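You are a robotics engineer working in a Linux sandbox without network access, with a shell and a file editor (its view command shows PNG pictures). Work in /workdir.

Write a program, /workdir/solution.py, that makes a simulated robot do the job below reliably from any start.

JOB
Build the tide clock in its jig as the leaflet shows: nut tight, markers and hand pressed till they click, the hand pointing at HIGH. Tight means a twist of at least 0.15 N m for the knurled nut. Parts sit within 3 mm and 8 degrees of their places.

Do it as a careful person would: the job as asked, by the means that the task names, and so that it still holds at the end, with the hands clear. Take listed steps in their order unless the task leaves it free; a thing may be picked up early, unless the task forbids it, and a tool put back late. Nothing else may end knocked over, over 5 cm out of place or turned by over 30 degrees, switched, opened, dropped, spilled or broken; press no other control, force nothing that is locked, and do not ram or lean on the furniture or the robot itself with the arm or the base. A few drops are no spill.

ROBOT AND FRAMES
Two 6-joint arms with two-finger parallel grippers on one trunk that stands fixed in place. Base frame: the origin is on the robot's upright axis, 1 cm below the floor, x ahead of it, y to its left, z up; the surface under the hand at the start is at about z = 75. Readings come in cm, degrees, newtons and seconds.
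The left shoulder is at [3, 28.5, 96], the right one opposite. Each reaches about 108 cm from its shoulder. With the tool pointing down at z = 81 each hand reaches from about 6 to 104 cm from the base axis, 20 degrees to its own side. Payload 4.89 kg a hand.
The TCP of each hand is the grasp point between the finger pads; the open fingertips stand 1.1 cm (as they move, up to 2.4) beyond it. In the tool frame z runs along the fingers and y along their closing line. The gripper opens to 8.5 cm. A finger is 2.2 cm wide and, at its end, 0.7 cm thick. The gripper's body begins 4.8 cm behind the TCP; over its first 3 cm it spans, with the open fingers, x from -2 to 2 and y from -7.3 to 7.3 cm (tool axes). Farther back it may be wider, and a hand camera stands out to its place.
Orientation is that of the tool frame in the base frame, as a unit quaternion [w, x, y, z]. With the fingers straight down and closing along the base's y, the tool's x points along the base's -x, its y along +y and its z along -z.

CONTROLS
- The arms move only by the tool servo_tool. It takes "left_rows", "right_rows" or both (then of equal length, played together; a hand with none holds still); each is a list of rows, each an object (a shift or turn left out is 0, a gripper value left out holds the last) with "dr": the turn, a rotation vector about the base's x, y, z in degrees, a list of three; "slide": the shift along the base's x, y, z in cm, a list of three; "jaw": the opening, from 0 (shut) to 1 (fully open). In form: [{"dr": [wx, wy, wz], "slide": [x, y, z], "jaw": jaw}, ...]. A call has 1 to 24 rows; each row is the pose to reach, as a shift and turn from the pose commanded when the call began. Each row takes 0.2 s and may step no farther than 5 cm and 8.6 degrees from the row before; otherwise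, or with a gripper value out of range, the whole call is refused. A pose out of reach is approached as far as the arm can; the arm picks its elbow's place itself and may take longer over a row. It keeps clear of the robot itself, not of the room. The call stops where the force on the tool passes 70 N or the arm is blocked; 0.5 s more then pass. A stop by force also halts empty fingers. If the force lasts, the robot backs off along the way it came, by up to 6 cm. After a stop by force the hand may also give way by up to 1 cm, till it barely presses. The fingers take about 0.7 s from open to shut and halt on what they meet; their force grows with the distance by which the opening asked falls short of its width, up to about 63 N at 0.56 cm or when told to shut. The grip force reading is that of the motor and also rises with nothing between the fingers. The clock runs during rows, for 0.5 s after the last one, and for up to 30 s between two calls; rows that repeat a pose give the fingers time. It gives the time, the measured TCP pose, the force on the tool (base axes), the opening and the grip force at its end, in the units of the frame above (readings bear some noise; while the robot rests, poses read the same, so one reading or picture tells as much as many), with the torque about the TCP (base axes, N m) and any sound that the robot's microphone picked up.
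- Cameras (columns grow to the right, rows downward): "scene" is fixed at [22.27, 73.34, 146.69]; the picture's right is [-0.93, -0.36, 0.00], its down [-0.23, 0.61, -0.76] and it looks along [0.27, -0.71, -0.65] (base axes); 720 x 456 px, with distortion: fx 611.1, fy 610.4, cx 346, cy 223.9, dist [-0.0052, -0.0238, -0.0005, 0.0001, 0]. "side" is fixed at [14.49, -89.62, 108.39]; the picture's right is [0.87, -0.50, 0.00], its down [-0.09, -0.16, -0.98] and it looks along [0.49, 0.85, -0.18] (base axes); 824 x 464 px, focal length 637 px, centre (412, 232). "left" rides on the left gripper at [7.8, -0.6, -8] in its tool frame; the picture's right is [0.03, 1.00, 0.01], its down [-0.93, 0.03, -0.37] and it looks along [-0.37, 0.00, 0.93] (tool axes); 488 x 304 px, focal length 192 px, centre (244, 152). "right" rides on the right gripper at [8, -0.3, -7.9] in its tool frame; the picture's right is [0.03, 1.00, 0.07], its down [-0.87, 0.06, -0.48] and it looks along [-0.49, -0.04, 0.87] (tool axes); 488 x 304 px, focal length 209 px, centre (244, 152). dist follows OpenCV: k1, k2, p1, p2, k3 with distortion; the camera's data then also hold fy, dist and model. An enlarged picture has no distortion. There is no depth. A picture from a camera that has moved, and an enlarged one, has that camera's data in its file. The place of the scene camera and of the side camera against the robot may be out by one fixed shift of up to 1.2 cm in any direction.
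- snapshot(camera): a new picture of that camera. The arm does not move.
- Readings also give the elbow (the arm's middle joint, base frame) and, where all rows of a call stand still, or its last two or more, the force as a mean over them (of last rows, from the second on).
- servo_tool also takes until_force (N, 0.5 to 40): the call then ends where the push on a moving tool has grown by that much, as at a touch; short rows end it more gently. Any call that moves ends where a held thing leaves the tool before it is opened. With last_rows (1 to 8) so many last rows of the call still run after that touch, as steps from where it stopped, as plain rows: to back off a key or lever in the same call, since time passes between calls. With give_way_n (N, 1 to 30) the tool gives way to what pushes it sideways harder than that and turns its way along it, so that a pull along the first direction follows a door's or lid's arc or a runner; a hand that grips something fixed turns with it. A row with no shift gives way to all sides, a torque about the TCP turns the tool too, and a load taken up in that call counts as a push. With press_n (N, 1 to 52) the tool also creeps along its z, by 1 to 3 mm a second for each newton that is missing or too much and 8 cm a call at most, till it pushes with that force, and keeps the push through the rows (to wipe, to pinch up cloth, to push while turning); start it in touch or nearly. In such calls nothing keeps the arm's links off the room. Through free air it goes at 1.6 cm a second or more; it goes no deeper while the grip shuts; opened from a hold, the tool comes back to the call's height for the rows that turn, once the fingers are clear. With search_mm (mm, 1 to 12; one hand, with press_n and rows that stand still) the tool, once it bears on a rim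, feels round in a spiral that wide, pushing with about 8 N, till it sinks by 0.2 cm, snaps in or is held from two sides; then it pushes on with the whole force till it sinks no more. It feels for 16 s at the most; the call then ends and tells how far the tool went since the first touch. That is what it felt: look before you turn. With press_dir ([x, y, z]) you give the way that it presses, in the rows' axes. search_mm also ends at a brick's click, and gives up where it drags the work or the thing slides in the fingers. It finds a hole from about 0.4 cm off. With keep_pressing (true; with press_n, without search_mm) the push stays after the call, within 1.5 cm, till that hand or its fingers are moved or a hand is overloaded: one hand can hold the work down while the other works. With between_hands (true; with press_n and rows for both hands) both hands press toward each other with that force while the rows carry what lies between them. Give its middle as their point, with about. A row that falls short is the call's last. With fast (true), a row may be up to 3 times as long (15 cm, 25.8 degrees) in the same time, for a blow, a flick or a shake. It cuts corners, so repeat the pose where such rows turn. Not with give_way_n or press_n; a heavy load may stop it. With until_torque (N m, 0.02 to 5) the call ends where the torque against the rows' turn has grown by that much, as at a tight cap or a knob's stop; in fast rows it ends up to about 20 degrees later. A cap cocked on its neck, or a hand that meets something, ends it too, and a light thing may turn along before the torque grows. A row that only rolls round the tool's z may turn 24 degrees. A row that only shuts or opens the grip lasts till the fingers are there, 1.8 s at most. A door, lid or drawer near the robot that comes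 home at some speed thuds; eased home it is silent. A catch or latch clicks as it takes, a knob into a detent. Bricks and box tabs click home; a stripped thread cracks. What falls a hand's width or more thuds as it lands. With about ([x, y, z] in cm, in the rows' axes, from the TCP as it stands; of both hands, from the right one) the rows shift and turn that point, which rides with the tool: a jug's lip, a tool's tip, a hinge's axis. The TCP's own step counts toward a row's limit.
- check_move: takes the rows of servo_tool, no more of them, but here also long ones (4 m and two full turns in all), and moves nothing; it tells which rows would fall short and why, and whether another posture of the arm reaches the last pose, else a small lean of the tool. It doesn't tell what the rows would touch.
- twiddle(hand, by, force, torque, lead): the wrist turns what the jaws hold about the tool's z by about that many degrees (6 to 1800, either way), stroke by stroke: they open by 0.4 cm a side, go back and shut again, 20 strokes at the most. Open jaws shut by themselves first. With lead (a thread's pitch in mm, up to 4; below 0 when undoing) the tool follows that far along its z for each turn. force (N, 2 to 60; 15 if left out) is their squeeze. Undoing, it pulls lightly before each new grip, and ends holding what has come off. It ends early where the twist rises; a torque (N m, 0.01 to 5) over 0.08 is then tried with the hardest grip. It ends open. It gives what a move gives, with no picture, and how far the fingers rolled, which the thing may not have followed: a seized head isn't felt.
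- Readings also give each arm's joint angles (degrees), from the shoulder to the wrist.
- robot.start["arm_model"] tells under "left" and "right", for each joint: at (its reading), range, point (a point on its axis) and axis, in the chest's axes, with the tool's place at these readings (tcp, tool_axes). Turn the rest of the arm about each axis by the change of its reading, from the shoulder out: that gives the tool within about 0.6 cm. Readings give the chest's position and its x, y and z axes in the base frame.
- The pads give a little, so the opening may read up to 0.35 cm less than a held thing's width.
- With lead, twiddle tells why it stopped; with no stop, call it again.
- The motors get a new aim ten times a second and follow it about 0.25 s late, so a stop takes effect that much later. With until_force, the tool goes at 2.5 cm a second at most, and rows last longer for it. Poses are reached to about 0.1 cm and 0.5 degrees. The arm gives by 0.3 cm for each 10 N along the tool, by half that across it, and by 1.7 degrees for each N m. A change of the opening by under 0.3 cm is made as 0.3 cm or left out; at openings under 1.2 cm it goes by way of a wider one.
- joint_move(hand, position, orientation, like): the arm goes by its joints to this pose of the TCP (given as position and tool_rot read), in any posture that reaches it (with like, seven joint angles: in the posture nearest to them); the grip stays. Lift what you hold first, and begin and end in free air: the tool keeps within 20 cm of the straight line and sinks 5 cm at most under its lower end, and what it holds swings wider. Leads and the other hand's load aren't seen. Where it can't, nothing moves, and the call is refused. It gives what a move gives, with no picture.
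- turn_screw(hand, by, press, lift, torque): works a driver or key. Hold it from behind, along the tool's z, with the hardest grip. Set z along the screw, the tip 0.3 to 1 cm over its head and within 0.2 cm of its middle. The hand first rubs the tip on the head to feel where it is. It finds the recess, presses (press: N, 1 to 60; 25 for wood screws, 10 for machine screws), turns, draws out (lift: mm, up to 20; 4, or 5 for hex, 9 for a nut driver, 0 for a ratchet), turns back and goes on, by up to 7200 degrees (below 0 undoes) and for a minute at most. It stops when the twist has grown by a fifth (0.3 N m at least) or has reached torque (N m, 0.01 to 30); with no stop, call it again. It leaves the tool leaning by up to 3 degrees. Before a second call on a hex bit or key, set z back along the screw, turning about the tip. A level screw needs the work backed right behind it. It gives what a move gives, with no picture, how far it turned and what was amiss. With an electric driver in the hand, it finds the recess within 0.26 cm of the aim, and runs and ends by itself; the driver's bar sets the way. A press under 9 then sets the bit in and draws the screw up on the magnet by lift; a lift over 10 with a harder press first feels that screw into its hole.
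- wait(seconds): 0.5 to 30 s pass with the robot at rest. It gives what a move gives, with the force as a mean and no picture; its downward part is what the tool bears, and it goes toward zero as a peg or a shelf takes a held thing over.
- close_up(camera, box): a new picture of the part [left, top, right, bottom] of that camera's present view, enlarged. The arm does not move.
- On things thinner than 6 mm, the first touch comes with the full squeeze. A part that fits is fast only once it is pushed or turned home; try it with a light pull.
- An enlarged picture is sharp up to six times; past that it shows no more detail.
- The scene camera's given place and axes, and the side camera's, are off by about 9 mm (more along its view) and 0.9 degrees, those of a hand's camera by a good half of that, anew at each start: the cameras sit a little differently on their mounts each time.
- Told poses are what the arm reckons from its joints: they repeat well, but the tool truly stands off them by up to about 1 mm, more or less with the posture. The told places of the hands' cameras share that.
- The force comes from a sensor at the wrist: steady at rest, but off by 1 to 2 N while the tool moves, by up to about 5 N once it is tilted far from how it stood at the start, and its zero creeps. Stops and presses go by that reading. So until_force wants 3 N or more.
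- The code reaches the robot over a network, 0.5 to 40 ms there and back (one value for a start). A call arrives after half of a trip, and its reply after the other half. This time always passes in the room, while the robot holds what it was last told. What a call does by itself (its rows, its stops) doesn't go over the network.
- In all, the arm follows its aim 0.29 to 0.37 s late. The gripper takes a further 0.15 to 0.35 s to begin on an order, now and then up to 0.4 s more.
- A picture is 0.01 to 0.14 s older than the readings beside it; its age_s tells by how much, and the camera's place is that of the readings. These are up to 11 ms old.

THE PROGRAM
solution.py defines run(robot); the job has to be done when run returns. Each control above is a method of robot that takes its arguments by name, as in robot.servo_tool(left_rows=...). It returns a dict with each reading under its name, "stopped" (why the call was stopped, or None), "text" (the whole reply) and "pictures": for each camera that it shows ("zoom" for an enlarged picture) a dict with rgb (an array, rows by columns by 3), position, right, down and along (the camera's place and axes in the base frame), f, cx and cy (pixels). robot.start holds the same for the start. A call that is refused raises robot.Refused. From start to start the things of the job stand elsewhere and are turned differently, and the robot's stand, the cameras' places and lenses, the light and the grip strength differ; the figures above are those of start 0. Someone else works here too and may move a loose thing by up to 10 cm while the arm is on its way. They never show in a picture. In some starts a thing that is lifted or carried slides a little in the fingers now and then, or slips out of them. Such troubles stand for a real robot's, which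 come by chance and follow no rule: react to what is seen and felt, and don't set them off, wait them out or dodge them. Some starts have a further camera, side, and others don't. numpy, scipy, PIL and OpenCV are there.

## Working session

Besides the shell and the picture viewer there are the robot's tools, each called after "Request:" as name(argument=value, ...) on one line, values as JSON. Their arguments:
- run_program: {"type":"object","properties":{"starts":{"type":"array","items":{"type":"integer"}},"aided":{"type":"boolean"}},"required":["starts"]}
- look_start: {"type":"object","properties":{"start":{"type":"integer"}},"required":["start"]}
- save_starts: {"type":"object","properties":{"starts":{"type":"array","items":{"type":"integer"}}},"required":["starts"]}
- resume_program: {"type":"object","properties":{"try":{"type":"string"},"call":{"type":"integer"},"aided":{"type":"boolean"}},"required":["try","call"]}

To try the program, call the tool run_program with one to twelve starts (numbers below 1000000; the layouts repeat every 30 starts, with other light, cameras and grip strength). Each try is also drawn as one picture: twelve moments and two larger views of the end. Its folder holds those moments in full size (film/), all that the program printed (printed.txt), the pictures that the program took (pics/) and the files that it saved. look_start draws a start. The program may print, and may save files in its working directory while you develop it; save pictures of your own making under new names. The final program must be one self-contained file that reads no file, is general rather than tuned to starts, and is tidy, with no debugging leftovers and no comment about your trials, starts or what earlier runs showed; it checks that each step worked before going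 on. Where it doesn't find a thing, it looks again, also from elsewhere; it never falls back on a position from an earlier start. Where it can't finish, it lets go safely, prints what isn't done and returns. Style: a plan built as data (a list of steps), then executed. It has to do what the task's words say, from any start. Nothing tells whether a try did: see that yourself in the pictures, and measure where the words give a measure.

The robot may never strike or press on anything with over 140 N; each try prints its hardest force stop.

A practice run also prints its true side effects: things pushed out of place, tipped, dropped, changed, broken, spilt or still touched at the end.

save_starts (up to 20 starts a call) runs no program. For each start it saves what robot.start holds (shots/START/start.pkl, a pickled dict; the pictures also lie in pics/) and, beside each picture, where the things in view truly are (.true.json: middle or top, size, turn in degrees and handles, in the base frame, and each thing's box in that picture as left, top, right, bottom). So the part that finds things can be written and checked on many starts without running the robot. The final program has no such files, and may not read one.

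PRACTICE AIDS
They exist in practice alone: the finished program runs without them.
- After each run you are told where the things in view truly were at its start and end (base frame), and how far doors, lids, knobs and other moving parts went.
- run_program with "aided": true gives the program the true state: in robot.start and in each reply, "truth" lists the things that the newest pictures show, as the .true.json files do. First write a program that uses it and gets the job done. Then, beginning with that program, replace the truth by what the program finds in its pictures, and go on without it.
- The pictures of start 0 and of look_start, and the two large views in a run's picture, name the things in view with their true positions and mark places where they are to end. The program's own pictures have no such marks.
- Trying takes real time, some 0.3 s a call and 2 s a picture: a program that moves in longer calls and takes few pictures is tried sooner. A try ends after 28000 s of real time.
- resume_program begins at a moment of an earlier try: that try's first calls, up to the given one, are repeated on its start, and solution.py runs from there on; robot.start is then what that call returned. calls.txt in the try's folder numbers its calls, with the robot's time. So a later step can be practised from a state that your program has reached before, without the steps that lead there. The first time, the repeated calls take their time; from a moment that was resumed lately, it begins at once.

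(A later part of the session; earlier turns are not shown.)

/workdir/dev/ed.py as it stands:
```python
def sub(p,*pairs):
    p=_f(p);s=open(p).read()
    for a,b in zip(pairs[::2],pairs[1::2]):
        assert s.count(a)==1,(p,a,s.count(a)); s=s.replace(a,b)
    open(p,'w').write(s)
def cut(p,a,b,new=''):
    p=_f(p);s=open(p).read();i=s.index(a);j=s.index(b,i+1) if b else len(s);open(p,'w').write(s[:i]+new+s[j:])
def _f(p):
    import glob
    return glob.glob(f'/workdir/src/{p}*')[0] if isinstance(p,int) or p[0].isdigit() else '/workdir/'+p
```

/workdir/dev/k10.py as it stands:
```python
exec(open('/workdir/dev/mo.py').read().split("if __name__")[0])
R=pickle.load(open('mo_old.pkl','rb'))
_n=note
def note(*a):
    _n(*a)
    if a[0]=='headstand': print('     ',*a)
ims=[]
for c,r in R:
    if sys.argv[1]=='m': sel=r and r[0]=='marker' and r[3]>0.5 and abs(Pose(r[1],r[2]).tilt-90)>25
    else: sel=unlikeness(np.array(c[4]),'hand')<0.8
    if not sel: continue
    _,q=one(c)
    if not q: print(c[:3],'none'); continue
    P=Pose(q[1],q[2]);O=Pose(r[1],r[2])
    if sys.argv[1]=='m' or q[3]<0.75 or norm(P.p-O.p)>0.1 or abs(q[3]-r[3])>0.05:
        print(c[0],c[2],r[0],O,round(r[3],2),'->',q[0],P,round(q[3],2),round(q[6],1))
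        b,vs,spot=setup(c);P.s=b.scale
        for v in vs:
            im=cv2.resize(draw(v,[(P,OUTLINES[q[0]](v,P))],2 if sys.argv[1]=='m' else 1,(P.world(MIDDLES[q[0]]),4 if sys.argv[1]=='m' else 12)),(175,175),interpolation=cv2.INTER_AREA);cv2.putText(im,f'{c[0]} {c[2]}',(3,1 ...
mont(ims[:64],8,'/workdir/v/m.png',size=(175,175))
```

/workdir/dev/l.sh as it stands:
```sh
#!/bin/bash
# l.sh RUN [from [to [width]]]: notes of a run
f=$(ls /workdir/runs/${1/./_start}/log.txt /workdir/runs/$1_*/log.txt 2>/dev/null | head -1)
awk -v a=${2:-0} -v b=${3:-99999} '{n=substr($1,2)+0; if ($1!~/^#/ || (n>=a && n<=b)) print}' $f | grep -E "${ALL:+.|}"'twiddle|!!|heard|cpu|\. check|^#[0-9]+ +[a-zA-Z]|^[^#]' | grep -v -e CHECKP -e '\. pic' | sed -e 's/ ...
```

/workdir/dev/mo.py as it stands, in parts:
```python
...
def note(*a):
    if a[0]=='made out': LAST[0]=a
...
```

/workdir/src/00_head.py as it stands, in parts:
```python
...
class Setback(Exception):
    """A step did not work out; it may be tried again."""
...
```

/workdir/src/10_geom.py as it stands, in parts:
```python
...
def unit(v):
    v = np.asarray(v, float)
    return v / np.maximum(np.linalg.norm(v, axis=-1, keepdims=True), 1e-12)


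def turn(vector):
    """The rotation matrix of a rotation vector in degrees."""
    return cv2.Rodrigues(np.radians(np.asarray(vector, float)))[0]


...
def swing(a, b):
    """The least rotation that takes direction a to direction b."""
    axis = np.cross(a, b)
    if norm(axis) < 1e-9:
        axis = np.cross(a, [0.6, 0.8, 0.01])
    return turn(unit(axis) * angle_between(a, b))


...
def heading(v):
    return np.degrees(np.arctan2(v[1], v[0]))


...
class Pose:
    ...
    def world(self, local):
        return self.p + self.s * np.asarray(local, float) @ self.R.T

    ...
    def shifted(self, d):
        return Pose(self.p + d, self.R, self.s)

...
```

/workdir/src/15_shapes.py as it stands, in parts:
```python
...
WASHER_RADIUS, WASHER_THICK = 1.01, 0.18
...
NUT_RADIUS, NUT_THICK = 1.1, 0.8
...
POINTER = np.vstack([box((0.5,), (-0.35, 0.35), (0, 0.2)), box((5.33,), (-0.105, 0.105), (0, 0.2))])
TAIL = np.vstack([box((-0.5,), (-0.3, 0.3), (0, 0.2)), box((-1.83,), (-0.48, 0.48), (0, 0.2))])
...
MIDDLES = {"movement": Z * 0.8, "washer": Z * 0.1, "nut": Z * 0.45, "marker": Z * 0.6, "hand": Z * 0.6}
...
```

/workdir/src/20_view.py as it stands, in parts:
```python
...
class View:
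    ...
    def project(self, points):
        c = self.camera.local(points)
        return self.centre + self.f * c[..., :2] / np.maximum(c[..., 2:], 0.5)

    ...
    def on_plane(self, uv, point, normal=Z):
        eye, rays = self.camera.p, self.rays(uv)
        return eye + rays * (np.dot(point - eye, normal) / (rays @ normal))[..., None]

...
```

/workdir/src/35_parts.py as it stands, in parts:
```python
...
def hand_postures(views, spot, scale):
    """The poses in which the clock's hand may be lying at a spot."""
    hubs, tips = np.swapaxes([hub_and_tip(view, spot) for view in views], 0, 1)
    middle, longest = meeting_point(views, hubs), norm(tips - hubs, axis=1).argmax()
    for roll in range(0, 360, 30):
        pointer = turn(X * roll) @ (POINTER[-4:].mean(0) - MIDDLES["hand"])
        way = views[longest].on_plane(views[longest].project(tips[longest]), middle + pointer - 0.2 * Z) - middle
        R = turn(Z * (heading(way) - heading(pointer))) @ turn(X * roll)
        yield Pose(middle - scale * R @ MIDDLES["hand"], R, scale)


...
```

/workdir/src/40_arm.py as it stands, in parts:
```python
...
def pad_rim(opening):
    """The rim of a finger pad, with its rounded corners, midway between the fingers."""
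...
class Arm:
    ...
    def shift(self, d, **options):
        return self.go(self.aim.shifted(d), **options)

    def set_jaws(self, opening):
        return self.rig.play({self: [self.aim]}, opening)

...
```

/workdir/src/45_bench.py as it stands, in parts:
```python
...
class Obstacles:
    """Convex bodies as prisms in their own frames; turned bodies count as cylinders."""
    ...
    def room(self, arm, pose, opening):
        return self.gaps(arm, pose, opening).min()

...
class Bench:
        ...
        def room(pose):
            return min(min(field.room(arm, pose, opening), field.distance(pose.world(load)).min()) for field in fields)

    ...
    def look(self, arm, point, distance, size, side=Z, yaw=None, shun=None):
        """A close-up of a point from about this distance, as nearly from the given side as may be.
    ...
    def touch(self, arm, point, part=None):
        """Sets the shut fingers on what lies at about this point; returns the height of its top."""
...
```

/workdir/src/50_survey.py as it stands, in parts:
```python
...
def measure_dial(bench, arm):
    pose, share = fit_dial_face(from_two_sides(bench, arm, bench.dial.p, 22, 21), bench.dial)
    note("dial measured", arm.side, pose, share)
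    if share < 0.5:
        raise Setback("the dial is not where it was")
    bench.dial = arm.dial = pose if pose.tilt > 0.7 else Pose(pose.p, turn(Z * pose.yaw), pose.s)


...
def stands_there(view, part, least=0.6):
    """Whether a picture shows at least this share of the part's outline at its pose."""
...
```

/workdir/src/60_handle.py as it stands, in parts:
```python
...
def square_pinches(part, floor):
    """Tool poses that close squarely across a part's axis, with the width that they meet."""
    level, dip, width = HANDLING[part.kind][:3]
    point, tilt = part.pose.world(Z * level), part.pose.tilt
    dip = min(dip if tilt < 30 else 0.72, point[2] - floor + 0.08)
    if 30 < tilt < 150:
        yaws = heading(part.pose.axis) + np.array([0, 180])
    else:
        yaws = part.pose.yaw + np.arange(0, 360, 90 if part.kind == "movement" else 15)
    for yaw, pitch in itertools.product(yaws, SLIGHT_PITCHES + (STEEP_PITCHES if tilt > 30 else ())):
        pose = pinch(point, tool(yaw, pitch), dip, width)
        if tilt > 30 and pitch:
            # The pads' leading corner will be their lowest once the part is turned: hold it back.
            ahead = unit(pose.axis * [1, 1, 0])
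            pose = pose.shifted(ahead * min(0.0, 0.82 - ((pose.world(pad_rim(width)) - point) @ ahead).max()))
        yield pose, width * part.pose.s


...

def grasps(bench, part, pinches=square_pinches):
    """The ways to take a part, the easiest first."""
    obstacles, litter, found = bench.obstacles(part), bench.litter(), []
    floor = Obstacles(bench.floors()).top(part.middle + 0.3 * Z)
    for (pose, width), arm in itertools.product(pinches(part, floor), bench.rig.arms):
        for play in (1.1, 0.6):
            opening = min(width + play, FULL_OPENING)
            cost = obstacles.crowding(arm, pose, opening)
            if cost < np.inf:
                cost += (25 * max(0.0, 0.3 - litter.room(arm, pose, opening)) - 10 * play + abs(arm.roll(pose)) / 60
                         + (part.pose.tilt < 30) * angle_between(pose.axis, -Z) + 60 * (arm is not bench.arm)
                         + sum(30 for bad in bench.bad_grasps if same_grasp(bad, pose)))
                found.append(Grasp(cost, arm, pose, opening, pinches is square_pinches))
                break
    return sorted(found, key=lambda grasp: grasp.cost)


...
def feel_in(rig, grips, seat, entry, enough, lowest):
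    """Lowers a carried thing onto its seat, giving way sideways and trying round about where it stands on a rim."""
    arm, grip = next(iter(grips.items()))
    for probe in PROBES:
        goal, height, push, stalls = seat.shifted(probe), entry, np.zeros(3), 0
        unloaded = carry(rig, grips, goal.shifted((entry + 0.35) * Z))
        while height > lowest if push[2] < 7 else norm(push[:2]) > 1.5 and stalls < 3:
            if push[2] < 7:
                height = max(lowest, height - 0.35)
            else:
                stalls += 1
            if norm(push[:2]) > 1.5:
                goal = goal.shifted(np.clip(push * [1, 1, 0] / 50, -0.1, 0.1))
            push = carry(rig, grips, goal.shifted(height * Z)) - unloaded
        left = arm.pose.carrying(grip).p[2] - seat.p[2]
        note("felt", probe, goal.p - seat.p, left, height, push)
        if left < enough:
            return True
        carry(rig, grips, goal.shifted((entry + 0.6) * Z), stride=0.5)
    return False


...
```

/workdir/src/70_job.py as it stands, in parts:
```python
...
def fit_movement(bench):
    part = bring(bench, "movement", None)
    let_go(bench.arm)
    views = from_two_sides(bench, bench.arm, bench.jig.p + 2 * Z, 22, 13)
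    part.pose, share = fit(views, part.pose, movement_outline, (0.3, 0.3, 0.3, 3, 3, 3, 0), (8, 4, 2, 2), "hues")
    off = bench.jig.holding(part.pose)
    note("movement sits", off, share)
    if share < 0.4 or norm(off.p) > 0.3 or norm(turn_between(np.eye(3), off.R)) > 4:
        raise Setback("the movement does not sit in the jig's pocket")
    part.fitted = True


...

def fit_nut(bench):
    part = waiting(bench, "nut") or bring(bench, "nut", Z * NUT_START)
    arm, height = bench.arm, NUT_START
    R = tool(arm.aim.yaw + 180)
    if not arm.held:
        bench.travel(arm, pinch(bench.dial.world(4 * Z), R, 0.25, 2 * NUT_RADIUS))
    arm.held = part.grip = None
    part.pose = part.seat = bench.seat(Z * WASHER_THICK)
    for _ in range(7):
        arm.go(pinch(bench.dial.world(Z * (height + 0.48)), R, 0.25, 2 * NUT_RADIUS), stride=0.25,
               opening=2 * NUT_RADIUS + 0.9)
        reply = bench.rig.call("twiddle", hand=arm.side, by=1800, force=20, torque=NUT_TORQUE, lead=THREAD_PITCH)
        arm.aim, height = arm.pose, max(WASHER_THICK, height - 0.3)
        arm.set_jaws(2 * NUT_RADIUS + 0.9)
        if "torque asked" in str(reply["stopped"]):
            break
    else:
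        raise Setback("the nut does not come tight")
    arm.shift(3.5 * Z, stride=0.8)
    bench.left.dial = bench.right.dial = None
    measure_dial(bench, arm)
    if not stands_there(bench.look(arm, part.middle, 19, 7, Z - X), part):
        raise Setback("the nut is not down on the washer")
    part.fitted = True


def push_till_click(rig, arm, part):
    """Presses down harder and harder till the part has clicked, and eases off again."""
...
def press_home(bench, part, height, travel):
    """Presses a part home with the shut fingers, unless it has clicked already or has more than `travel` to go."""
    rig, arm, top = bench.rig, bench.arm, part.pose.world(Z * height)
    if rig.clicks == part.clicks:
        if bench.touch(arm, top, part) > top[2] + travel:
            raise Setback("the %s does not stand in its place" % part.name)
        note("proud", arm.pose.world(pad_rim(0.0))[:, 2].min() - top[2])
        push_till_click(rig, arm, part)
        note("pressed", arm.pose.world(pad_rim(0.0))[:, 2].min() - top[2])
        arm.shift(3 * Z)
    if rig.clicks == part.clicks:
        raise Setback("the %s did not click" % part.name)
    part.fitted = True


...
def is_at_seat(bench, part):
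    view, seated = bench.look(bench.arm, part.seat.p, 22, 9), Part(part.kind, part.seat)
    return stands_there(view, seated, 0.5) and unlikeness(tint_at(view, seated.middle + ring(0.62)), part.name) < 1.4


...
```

```bash
cd /workdir/dev && python - <<'EOF'
from ed import *
sub(35,'''    for roll in range(0, 360, 30):
        pointer = turn(X * roll) @ (POINTER[-4:].mean(0) - MIDDLES["hand"])
        way = views[longest].on_plane(views[longest].project(tips[longest]), middle + pointer - 0.2 * Z) - middle
        R = turn(Z * (heading(way) - heading(pointer))) @ turn(X * roll)
''','''    pointer = POINTER[-4:].mean(0) - MIDDLES["hand"]
    for roll, drop in itertools.product(range(0, 360, 45), (0.0, 0.8)):
        level = middle + turn(X * roll) @ pointer - drop * Z
        way = views[longest].on_plane(views[longest].project(tips[longest]), level) - middle
        R = turn(Z * heading(way)) @ turn(X * roll)
        R = swing(R @ pointer, way) @ R
''')
EOF
sed -i 's/or abs(q\[3\]-r\[3\])>0.05:/or q[3]<r[3]-0.05:/; s/or norm(P.p-O.p)>0.1 //; s/q\[3\]<0.75/q[3]<0.8 or c[0]=="033.64"/' k10.py; python k10.py h | cut -c1-170
```

```text
022.42 679 nut <[ 37.51 -28.97  75.19] axis165.6 tilt86.7> 0.5 -> hand <[ 35.81 -31.76  80.03] axis137.4 tilt52.0> 0.08 0.5
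025.58 804 hand <[ 29.12 -26.65  73.08] yaw-73.1 tilt0.0> 0.79 -> hand <[ 29.12 -26.65  73.08] yaw-73.1 tilt0.0> 0.78 1.4
      headstand 0.9801980198019802 <[ 50.54 -26.64  76.2 ] yaw179.9 tilt174.2> 0.5947712418300654
033.45 1042 marker <[ 48.55 -17.25  74.74] axis-1.4 tilt109.0> 0.5 -> hand <[ 49.11 -17.32  75.06] axis91.4 tilt155.4> 0.75 1.0
033.64 759 hand <[ 55.9  -32.98  74.45] yaw163.9 tilt0.0> 0.8 -> hand <[ 55.9  -32.98  74.45] yaw163.9 tilt0.0> 0.79 0.9
033.64 780 hand <[ 56.94 -29.39  75.36] axis100.8 tilt90.0> 0.67 -> hand <[ 56.92 -29.36  75.29] axis98.6 tilt90.0> 0.93 0.9
033.64 793 hand <[ 56.55 -29.38  74.79] axis78.6 tilt55.9> 0.6 -> hand <[ 56.5  -29.55  75.33] axis76.8 tilt90.0> 0.87 0.9
033.64 802 hand <[ 56.6  -29.25  74.73] axis83.9 tilt32.6> 0.62 -> hand <[ 56.48 -29.55  75.28] axis76.9 tilt90.0> 0.92 0.9
033.64 816 hand <[ 56.45 -28.36  74.94] axis-42.3 tilt30.9> 0.12 -> hand <[ 54.55 -32.32  74.27] yaw93.0 tilt0.0> 0.95 0.6
033.64 825 hand <[ 54.56 -32.31  74.2 ] yaw93.0 tilt0.0> 0.92 -> hand <[ 54.56 -32.31  74.19] yaw93.0 tilt0.0> 0.92 0.9
```

View /workdir/v/m.png

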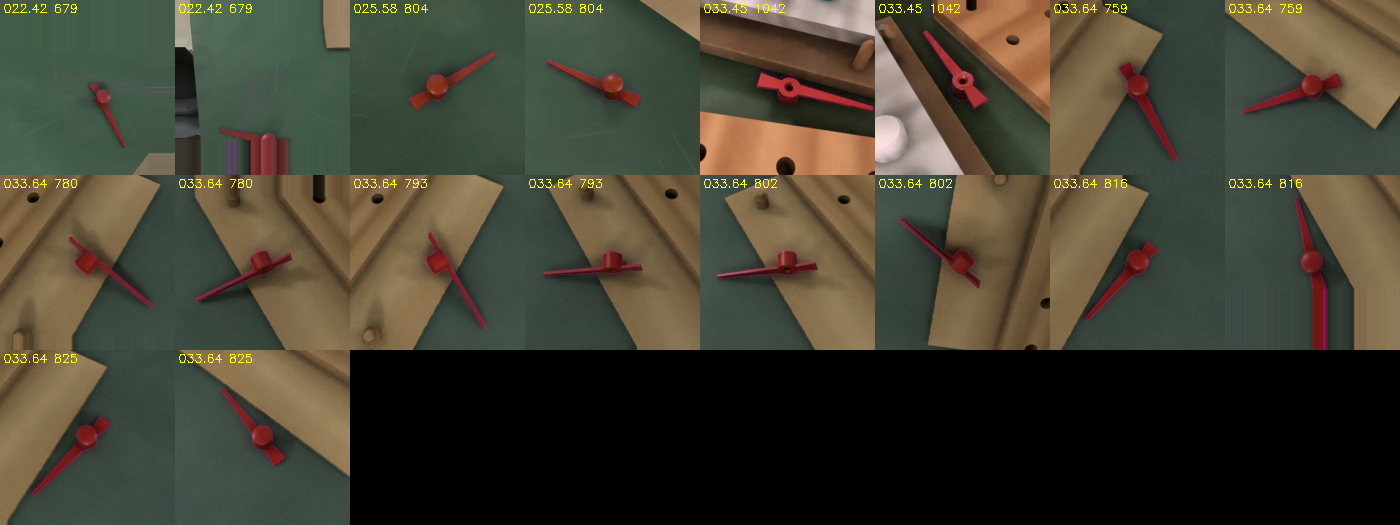

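```bash
cd /workdir/dev && cat > e43.py <<'EOF'
from ed import *
sub(60,'''            ahead = unit(pose.axis * [1, 1, 0])
            pose = pose.shifted(ahead * min(0.0, 0.82 - ((pose.world(pad_rim(width)) - point) @ ahead).max()))
''','''            ahead, lead = unit(pose.axis * [1, 1, 0]), 0.62 if part.kind == "hand" else 0.82
            pose = pose.shifted(ahead * min(0.0, lead - ((pose.world(pad_rim(width)) - point) @ ahead).max()))
''','''def grasps(bench, part, pinches=square_pinches):''','''def fouls_pointer(part, arm, pose, width):
    """Whether fingers that come down to this pose would land on the pointer or the tail of the clock's hand."""
    blades = part.kind == "hand" and Obstacles([(part.pose, POINTER), (part.pose, TAIL)])
    return blades and any(blades.room(arm, pose.shifted(height * Z), width) < 0 for height in (0.0, 0.6, 1.2))


def grasps(bench, part, pinches=square_pinches):''','''            if cost < np.inf:
                cost += (25''','''            if cost < np.inf and not fouls_pointer(part, arm, pose, width):
                cost += (25''','''        if left < enough:
''','''        if left < max(enough, lowest + 0.2):
''')
sub(70,'''norm(off.p) > 0.3 or norm(turn''','''norm(off.p[:2]) > 0.35 or off.p[2] > 0.3 or norm(turn''',
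'''    arm.shift(3.5 * Z, stride=0.8)
    bench.left.dial = bench.right.dial = None
    measure_dial(bench, arm)
    if not stands_there(bench.look(arm, part.middle, 19, 7, Z - X), part):
        raise Setback("the nut is not down on the washer")
    part.fitted = True
''','''    if feel_nut(arm) > part.pose.world(Z * NUT_THICK)[2] + 0.4:
        raise Setback("the nut is not down on the washer")
    bench.left.dial = bench.right.dial = None
    measure_dial(bench, arm)
    part.fitted = True
''','''def fit_nut(bench):''','''def feel_nut(arm):
    """The height of the nut's top, felt with the fingers on either side of the spindle."""
    arm.shift(1.5 * Z, stride=0.8)
    arm.set_jaws(1.35)
    arm.shift(-1.5 * Z, stride=0.2, until_force=4)
    top = arm.pose.world(pad_rim(arm.opening))[:, 2].min()
    note("nut top", top - arm.dial.p[2] - arm.dial.s * (WASHER_THICK + NUT_THICK))
    arm.shift(3 * Z, stride=0.8)
    return top


def fit_nut(bench):''',
'''    if rig.clicks == part.clicks:
        if bench.touch(arm, top, part) > top[2] + travel:
            raise Setback("the %s does not stand in its place" % part.name)
        note("proud", arm.pose.world(pad_rim(0.0))[:, 2].min() - top[2])
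        push_till_click(rig, arm, part)
        note("pressed", arm.pose.world(pad_rim(0.0))[:, 2].min() - top[2])
        arm.shift(3 * Z)
    if rig.clicks == part.clicks:
        raise Setback("the %s did not click" % part.name)
''','''    if rig.clicks == part.clicks:
        if bench.touch(arm, top, part) < top[2] + travel:
            note("proud", arm.pose.world(pad_rim(0.0))[:, 2].min() - top[2])
            push_till_click(rig, arm, part)
        note("pressed", arm.pose.world(pad_rim(0.0))[:, 2].min() - top[2])
        arm.shift(3 * Z)
    if rig.clicks == part.clicks:
        part.seat = None
        raise Setback("the %s did not click" % part.name)
''','stands_there(view, seated, 0.5) and','stands_there(view, seated) and')
EOF
python e43.py; grep -h -A3 "SETBACK" /workdir/runs/0[23]*/log.txt >/dev/null; python - <<'EOF'
import glob,re
for f in sorted(glob.glob('/workdir/runs/0[123]*/log.txt')):
    L=[l for l in open(f) if not re.match(r'#\d+ +\.',l)]
    for a,b in zip(L,L[1:]):
        if 'SETBACK' in a and ' stands ' in b and int(b.split()[0][1:])-int(a.split()[0][1:])<7 and float(b.split()[-1])>0.3 and 'take' not in a: print(f.split('/')[-2],a.strip()[-70:],'|',b.strip())
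EOF
```

```text
015_start0 #326 SETBACK screw the nut tight no nut was found | #329 stands marker [-0.07  0.04  0.  ] 1.000
015_start0 #425 SETBACK screw the nut tight no nut was found | #428 stands marker [-0.06  0.07  0.  ] 1.000
016_start0 #314 SETBACK screw the nut tight no nut was found | #317 stands marker [-0.06  0.08  0.  ] 1.000
016_start0 #512 SETBACK screw the nut tight no nut was found | #515 stands marker [-0.1   0.06  0.  ] 1.000
016_start0 #762 SETBACK screw the nut tight no nut was found | #765 stands marker [-0.05 -0.01  0.  ] 1.000
019_start31 TBACK press the white marker in at 9 o'clock no white marker was found | #810 stands marker [0.02 0.02 0.  ] 1.000
030_start69 r on Setback('no washer was found') fit_washer set_in bring fetch seek | #458 stands marker [-0.07  0.02  0.  ] 1.000
030_start69 r on Setback('no washer was found') fit_washer set_in bring fetch seek | #714 stands marker [-0.06 -0.01  0.  ] 1.000
030_start69 r on Setback('no washer was found') fit_washer set_in bring fetch seek | #940 stands marker [-0.07  0.01  0.  ] 1.000
030_start69 r on Setback('no washer was found') fit_washer set_in bring fetch seek | #1210 stands marker [-0.07  0.02  0.  ] 1.000
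030_start69 r on Setback('no washer was found') fit_washer set_in bring fetch seek | #1456 stands marker [-0.05  0.01  0.  ] 1.000
033_start45 8 SETBACK screw the nut tight Setback('dropped') fit_nut bring _hover2 | #243 stands nut [ 0.03 -0.01  0.  ] 0.542
033_start64 3 SETBACK screw the nut tight Setback('dropped') fit_nut bring _hover2 | #208 stands nut [0.02 0.03 0.  ] 0.421
033_start64 ker in at 7 o'clock Setback('dropped') fit_marker set_in bring _hover2 | #619 stands marker [0.08 0.03 0.  ] 1.000
033_start67 9 SETBACK screw the nut tight Setback('dropped') fit_nut bring _hover2 | #264 stands nut [ 0.01 -0.    0.  ] 0.479
033_start67 ker in at 3 o'clock Setback('dropped') fit_marker set_in bring _hover2 | #345 stands marker [-0.08 -0.04  0.  ] 0.806
033_start67 ker in at 7 o'clock Setback('dropped') fit_marker set_in bring _hover2 | #644 stands marker [0.08 0.12 0.  ] 0.537
033_start67 'clock Setback('the green marker did not click') fit_marker press_home | #665 stands marker [0.12 0.14 0.  ] 0.507
033_start67 'clock Setback('the green marker did not click') fit_marker press_home | #686 stands marker [0.11 0.16 0.  ] 0.507
033_start67 'clock Setback('the green marker did not click') fit_marker press_home | #707 stands marker [0.13 0.14 0.  ] 0.463
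033_start69 3 SETBACK screw the nut tight Setback('dropped') fit_nut bring _hover2 | #208 stands nut [ 0.03 -0.04  0.  ] 0.536
033_start69 ('the brown marker does not stand in its place') fit_marker press_home | #411 stands marker [0.02 0.04 0.  ] 1.000
033_start69 ('the brown marker does not stand in its place') fit_marker press_home | #419 stands marker [0.02 0.03 0.  ] 1.000
033_start69 ('the brown marker does not stand in its place') fit_marker press_home | #427 stands marker [0.04 0.02 0.  ] 1.000
033_start69 ('the brown marker does not stand in its place') fit_marker press_home | #435 stands marker [0.03 0.02 0.  ] 1.000
033_start69 ('the brown marker does not stand in its place') fit_marker press_home | #443 stands marker [0.01 0.04 0.  ] 1.000
033_start70 3 SETBACK screw the nut tight Setback('dropped') fit_nut bring _hover2 | #208 stands nut [ 0.05 -0.03  0.  ] 0.446
```

```bash
cd /workdir/runs && grep -h -o "'stopped': '[^']*'" */log.txt | cut -c1-90 | sed 's/[0-9.]\+/N/g' | sort | uniq -c | sort -rn | head -12; for f in */log.txt; do awk -v f=$(dirname $f) '/ STEP /{s=$0} / take /{t=$0;n++} /held|left the|leaves|slip/{print f, n, substr(s,1,60), substr($0,1,200)}' $f; done | cut -c1-260 | head -20
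```

```text
    736 'stopped': 'stopped in row N (right hand): FORCE'
    183 'stopped': 'stopped in row N (left hand): FORCE'
     52 'stopped': 'the twist at the wrist rose to the torque asked for'
     10 'stopped': 'stopped in row N (right hand): the held thing left the tool'
      4 'stopped': 'stopped in row N (left hand): the held thing left the tool'
      3 'stopped': 'stopped in row N (right hand): the force on the tool passed its limit at N N 
      2 'stopped': 'it turns too hard, or the strokes slip, at about N N m'
      1 'stopped': 'the grip shut on nothing'
015_start0 2 #187 STEP screw the nut tight #215   . t373.9 twiddle {'hand': 'right', 'by': 1800, 'force': 20, 'torque': 0.25, 'lead': 1.0} R[59.83  8.16 82.9 ] F[-0.6 -0.4 -0.5] T[ 0.04 -0.09 -0.01] w1.29 g0.0 {'stopped': 'it turns too hard, o
015_start0 2 #187 STEP screw the nut tight #221   . t482.2 twiddle {'hand': 'right', 'by': 1800, 'force': 20, 'torque': 0.25, 'lead': 1.0} R[59.94  8.19 82.95] F[-1.3 -1.2 -0.6] T[ 0.16 -0.17 -0.01] w1.29 g0.2 {'stopped': 'it turns too hard, o
019_start32 9 #350 STEP press the aqua marker in at 2 o'clock #363   . t636.8   R[45.38 -0.96 77.87] F[-0.7 -0.6  0.7] T[ 0.07 -0.12 -0.07] w0.0 g0.0 {'stopped': 'stopped in row 3 (right hand): the held thing left the tool'}
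020_start32 1 #47 STEP set the movement into the jig #64   . t69.7   L[32.35 30.45 83.56] F[ 0.1 -0.8  0.8] T[ 0.12 -0.01 -0.04] w5.34 g0.2 {'stopped': 'stopped in row 5 (left hand): the held thing left the tool'}
025_start56 3 #190 STEP screw the nut tight #203   . t271.1   R[ 53.37 -14.33  79.26] F[ 0.  -0.7 -0.4] T[ 0.11 -0.01  0.  ] w1.83 g0.8 {'stopped': 'stopped in row 7 (right hand): the held thing left the tool'}
030_start67 1 #47 STEP set the movement into the jig #64   . t70.6   L[52.28 15.6  87.34] F[-0.3 -0.5 -0.5] T[ 0.04 -0.05  0.01] w5.52 g0.0 {'stopped': 'stopped in row 17 (left hand): the held thing left the tool'}
030_start67 3 #47 STEP set the movement into the jig #85   . t95.1   L[56.04 14.85 78.52] F[-0.1 -1.   2.9] T[ 0.1  -0.05  0.02] w5.47 g0.3 {'stopped': 'stopped in row 1 (left hand): the held thing left the tool'}
031_start64   #284   . t400.1   R[ 57.86 -15.97  77.43] F[-0.3  0.1 -0.1] T[-0.04 -0.03 -0.01] w1.48 g0.0 {'stopped': 'stopped in row 4 (right hand): the held thing left the tool'}
031_start64   #301   . t421.5   R[ 57.68 -16.03  77.48] F[-0.6 -0.3 -0.3] T[ 0.03 -0.07 -0.01] w0.0 g0.0 {'stopped': 'stopped in row 4 (right hand): the held thing left the tool'}
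031_start64   #318   . t447.5   R[ 57.66 -15.57  77.06] F[-0.9  0.5  1.7] T[-0.02 -0.13  0.03] w1.78 g0.1 {'stopped': 'stopped in row 1 (right hand): the held thing left the tool'}
031_start64   #337   . t471.3   R[ 57.69 -15.84  77.58] F[-1.3 -0.7  0.3] T[ 0.05 -0.13  0.04] w1.59 g0.0 {'stopped': 'stopped in row 3 (right hand): the held thing left the tool'}
032_start64   #320 !!  . t451.3   R[ 57.71 -15.99  77.13] F[0.1 0.7 0.2] T[-0.12  0.01 -0.02] w2.0 g1.3 {'stopped': 'stopped in row 16 (right hand): the held thing left the tool', 'stops so far': '1, the hardest at
032_start64   #336 !!  . t473.9   R[ 57.76 -15.93  76.89] F[0.3 0.5 0.1] T[-0.03  0.05  0.01] w1.66 g0.1 {'stopped': 'stopped in row 15 (right hand): the held thing left the tool', 'stops so far': '1, the hardest a
032_start64   #352 !!  . t494.2   R[ 56.94 -15.42  77.17] F[-2.2 -1.3 -0.4] T[ 0.05 -0.21  0.2 ] w2.04 g0.4 {'stopped': 'stopped in row 7 (right hand): the held thing left the tool', 'stops so far': '1, the hardest
032_start64   #368 !!  . t515.5   R[ 57.26 -15.81  76.89] F[-2.4 -0.3 -0.5] T[-0.06 -0.24  0.13] w1.85 g0.0 {'stopped': 'stopped in row 11 (right hand): the held thing left the tool', 'stops so far': '1, the hardes
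033_start67 1 #47 STEP set the movement into the jig #65   . t67.8   L[42.79 23.63 83.4 ] F[-0.3 -0.2  0.1] T[ 0.01 -0.04  0.01] w5.47 g0.0 {'stopped': 'stopped in row 4 (left hand): the held thing left the tool'}
```

```bash
cd /workdir/dev && ALL=1 ./l.sh 033.67 56 66 190; ./l.sh 033.67 66 125 150; ALL=1 ./l.sh 030.67 56 64 190;  ALL=1 ./l.sh 020.32 56 64 190
```

```text
#56 movement <[39.87 25.98 73.35] yaw-127.2 tilt0.0> 0.816
#59 . t58.4 L[39.88 25.99 81.16] F[-0.4 0.3 0.5] T[-0.05 -0.06 0.03] w7.03 g0.0 
#59 SLIDE movement 0.303
#59 take movement <[39.87 25.98 73.66] yaw-127.2 tilt0.0> left <[39.87 25.98 76.47] yaw142.8 tilt180.0> 19.722 7.015 True
#61 . t63.0 {'until_force': 4} L[39.88 25.96 76.44] F[-0.2 0.2 0.8] T[-0.04 -0.03 0.01] w7.03 g0.0 
#62 . t64.3 L[39.88 25.96 76.44] F[0. 0.4 0.8] T[-0.09 -0.04 0.01] w5.96 g23.4 
#62 gripped 5.960 5.955
#63 . t66.5 L[39.87 25.97 79.68] F[-0.6 0.1 -1.1] T[-0.04 -0.08 -0.01] w5.96 g22.9 
#65 . t67.8 L[42.79 23.63 83.4 ] F[-0.3 -0.2 0.1] T[ 0.01 -0.04 0.01] w5.47 g0.0 {'stopped': 'stopped in row 4 (left hand): the held thing left the tool'}
#65 SETBACK set the movement into the jig Setback('the left arm was stopped on its way') fit_movement bring _hover2 hover
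#66 . t69.0 L[42.79 23.63 83.39] F[-0.3 0. 0. ] T[-0.03 -0.03 0.01] w6.08 g0.2 
#76 movement <[40.53 26.03 73.36] yaw-136.9 tilt0.0> 0.803
#80 SLIDE movement 0.382
#80 take movement <[40.53 26.03 73.74] yaw-136.9 tilt0.0> left <[40.53 26.03 76.56] yaw43.1 tilt180.0> 19.833 7.025 True
#84 gripped 5.470 5.955
#84 SETBACK set the movement into the jig Setback('the movement was not gripped') fit_movement bring fetch take take
#95 movement <[40.77 19.36 73.41] yaw-152.5 tilt0.0> 0.843
#99 take movement <[40.77 19.36 73.41] yaw-152.5 tilt0.0> left <[40.77 19.36 76.22] yaw27.5 tilt180.0> 19.734 7.024 True
#100 stands movement [-0.05 -0.02 0. ] 0.781
#102 gripped 5.960 5.955
#106 bring movement <[58.35 10.44 77.64] yaw-175.8 tilt179.7>
#107 regauge movement [-0.04 0.05 -0.03] 0.969 0.872
#112 felt [0. 0. 0.] [0. 0. 0.] -0.115 -0.250 [-0.1 -0.3 3.3]
#121 movement sits <[ 0.05 -0.04 -0.26] yaw-0.2 tilt1.5> 0.811
#121 STEP lay the dial over the movement
#56 movement <[39.88 25.98 73.33] yaw-127.2 tilt0.0> 0.828
#59 . t58.3 L[39.89 25.98 81.11] F[0.1 0.2 0. ] T[-0.05 0.01 0.04] w7.03 g0.1 
#59 SLIDE movement 0.373
#59 take movement <[39.88 25.98 73.7 ] yaw-127.2 tilt0.0> left <[39.88 25.98 76.52] yaw142.8 tilt180.0> 19.461 7.001 True
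#61 . t62.9 {'until_force': 4} L[39.9 25.96 76.53] F[-0.4 0.4 0.2] T[-0.08 -0.07 0.03] w7.03 g0.0 
#62 . t64.1 L[39.91 25.96 76.55] F[ 0.9 -0.2 0.6] T[0. 0.09 0.03] w5.96 g23.3 
#62 gripped 5.960 5.946
#63 . t66.3 L[39.88 25.93 79.74] F[-0.6 0.3 -1.1] T[-0.05 -0.11 -0.01] w5.96 g22.9 
#64 . t70.6 L[52.28 15.6 87.34] F[-0.3 -0.5 -0.5] T[ 0.04 -0.05 0.01] w5.52 g0.0 {'stopped': 'stopped in row 17 (left hand): the held thing left the tool'}
 File "solution.py", line 2364, in run
 persist(b,step)
 ~~~~~~~^^^^^^^^
 File "solution.py", line 2276, in persist
 raise Setback("could not " + step.title)
<run_path>.Setback: could not put the washer on
#56 movement <[29.28 33.49 73.53] yaw178.0 tilt0.0> 0.865
#58 . t59.3 L[29.57 33.44 81.5 ] F[ 0.2 -0.8 0.7] T[ 0.13 0.01 -0.02] w6.98 g0.0 
#58 take movement <[29.28 33.49 73.53] yaw178.0 tilt0.0> left <[29.57 33.48 76.47] axis178 tilt165.0> 12.520 6.968 True
#59 stands movement [0. 0. 0.] 0.835
#60 . t64.4 {'until_force': 4} L[29.58 33.46 76.49] F[-0.1 -0.6 -0.1] T[ 0.09 0. -0.02] w6.98 g0.0 
#61 . t65.7 L[29.58 33.46 76.49] F[-0.1 -0.4 0.4] T[ 0.06 -0.03 -0.01] w5.97 g18.9 
#61 gripped 5.970 5.946
#62 . t68.0 L[29.58 33.48 79.67] F[-0.1 -0.3 -0.8] T[ 0.04 0. -0.03] w5.97 g19.0 
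#64 . t69.7 L[32.35 30.45 83.56] F[ 0.1 -0.8 0.8] T[ 0.12 -0.01 -0.04] w5.34 g0.2 {'stopped': 'stopped in row 5 (left hand): the held thing left the tool'}
#64 SETBACK set the movement into the jig Setback('the left arm was stopped on its way') fit_movement bring hover
```

```bash
cd /workdir/dev && python - <<'EOF'
import glob,re,numpy as np
n=0
for f in sorted(glob.glob('/workdir/runs/0[123]*/log.txt')):
    if int(f.split('/')[-2][:3])<19: continue
    em=False;k=0
    for l in open(f):
        if ' SLIDE ' in l: em=2
        if ' take ' in l and 'SETBACK' not in l: em=max(0,em-1);k+=1
        if ' regauge ' in l:
            v=[float(x) for x in re.findall(r'-?\d+\.\d*',l)];n+=1
            if not em and (np.linalg.norm(v[:3])>0.25 or v[-1]<0.6 or abs(v[3]-1)>0.07): print(f.split('/')[-2],k,l.strip())
print(n)
EOF
grep -h -B1 " gripped " ../runs/029_start6[04]/log.txt | grep -o "w[0-9.]* g[0-9.]*" | tr '\n' ';'
```

```text
020_start33 20 #636 regauge hand [-0.09  0.03 -0.06] 0.915 0.828 [-0.07  0.11 -0.05] [-9.74  7.44 -0.85] 0.902
020_start34 21 #656 regauge hand [-0.07  0.02 -0.04] 0.893 0.815 [-0.06  0.09 -0.04] [-9.32  4.46 -1.68] 0.901
021_start40 8 #348 regauge white marker [ 0.03 -0.02  0.02] 0.998 0.574 [ 0.03 -0.11  0.02] [ 6.35 -2.5   9.79] 0.565
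022_start42 22 #705 regauge hand [-0.06  0.02 -0.04] 0.912 0.841 [-0.04 -0.02 -0.03] [13.22 -8.39  0.24] 0.857
022_start46 5 #271 regauge white marker [-0.01 -0.05  0.  ] 0.927 0.667 [ 0.06 -0.04  0.06] [-0.44 -0.19 -0.  ] 0.800
022_start47 2 #206 regauge washer [ 0.01 -0.02  0.  ] 1.084 0.682 [ 0.   -0.02 -0.  ] [ 0.6  -4.11  0.  ] 0.773
022_start48 18 #642 regauge hand [-0.24  0.02 -0.18] 0.914 0.821 [-0.14  0.01 -0.1 ] [-24.23  14.06  -1.92] 0.907
025_start44 2 #175 regauge washer [-0.   -0.04 -0.01] 1.081 0.648 [-0.01 -0.03 -0.01] [-0.43 -3.39  0.  ] 0.674
025_start55 16 #561 regauge green marker [-0.02  0.01 -0.01] 1.001 0.839 [0.04 0.01 0.04] [ 0.09 13.35 -0.07] 0.594
025_start58 13 #529 regauge green marker [ 0.04 -0.    0.03] 0.984 0.935 [-0.08  0.08 -0.07] [-10.68  -4.62  -0.04] 0.564
025_start59 2 #206 regauge washer [-0.05 -0.02 -0.05] 1.082 0.708 [-0.06 -0.02 -0.05] [ 0.11 -3.69 -0.  ] 0.719
029_start64 8 #341 regauge white marker [ 0.   0.1 -0. ] 1.076 0.689
029_start67 11 #430 regauge aqua marker [ 0.1  -0.02  0.06] 1.134 0.298
029_start67 11 #508 regauge aqua marker [ 0.05 -0.09  0.02] 1.111 0.347
029_start87 2 #189 regauge washer [ 0.    0.03 -0.  ] 1.079 0.677
029_start87 5 #297 regauge white marker [-0.02  0.02 -0.01] 0.921 0.630
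033_start45 2 #177 regauge washer [-0.03 -0.02 -0.04] 1.094 0.681
033_start69 11 #395 regauge brown marker [ 0.   -0.06  0.01] 0.971 0.529
774
w5.41 g25.8;w2.0 g26.1;w2.13 g28.9;w1.64 g24.4;w1.61 g26.1;w2.31 g43.8;w1.61 g25.3;w1.61 g25.4;w1.61 g24.9;w1.61 g25.0;w1.64 g25.2;w2.29 g43.2;w1.61 g26.4;w1.61 g26.5;w1.61 g26.4;w1.64 g27.7;w1.61 g26.9;w1.33 g25.8;w5.48 g41.6;w2.04 g42.8;w2.11 g41.5;w1.59 g43.9;w1.59 g43.4;w1.63 g37.2;w1.63 g39.3;w1.59 g42.0;w1.59 g43.2;w1.63 g44.0;w1.59 g42.2;w1.59 g41.5;w1.59 g34.4;w1.59 g41.9;w1.59 g43.6;w1.63 g35.0;w1.59 g42.0;w1.63 g41.4;w1.63 g41.1;w1.37 g39.3;
```

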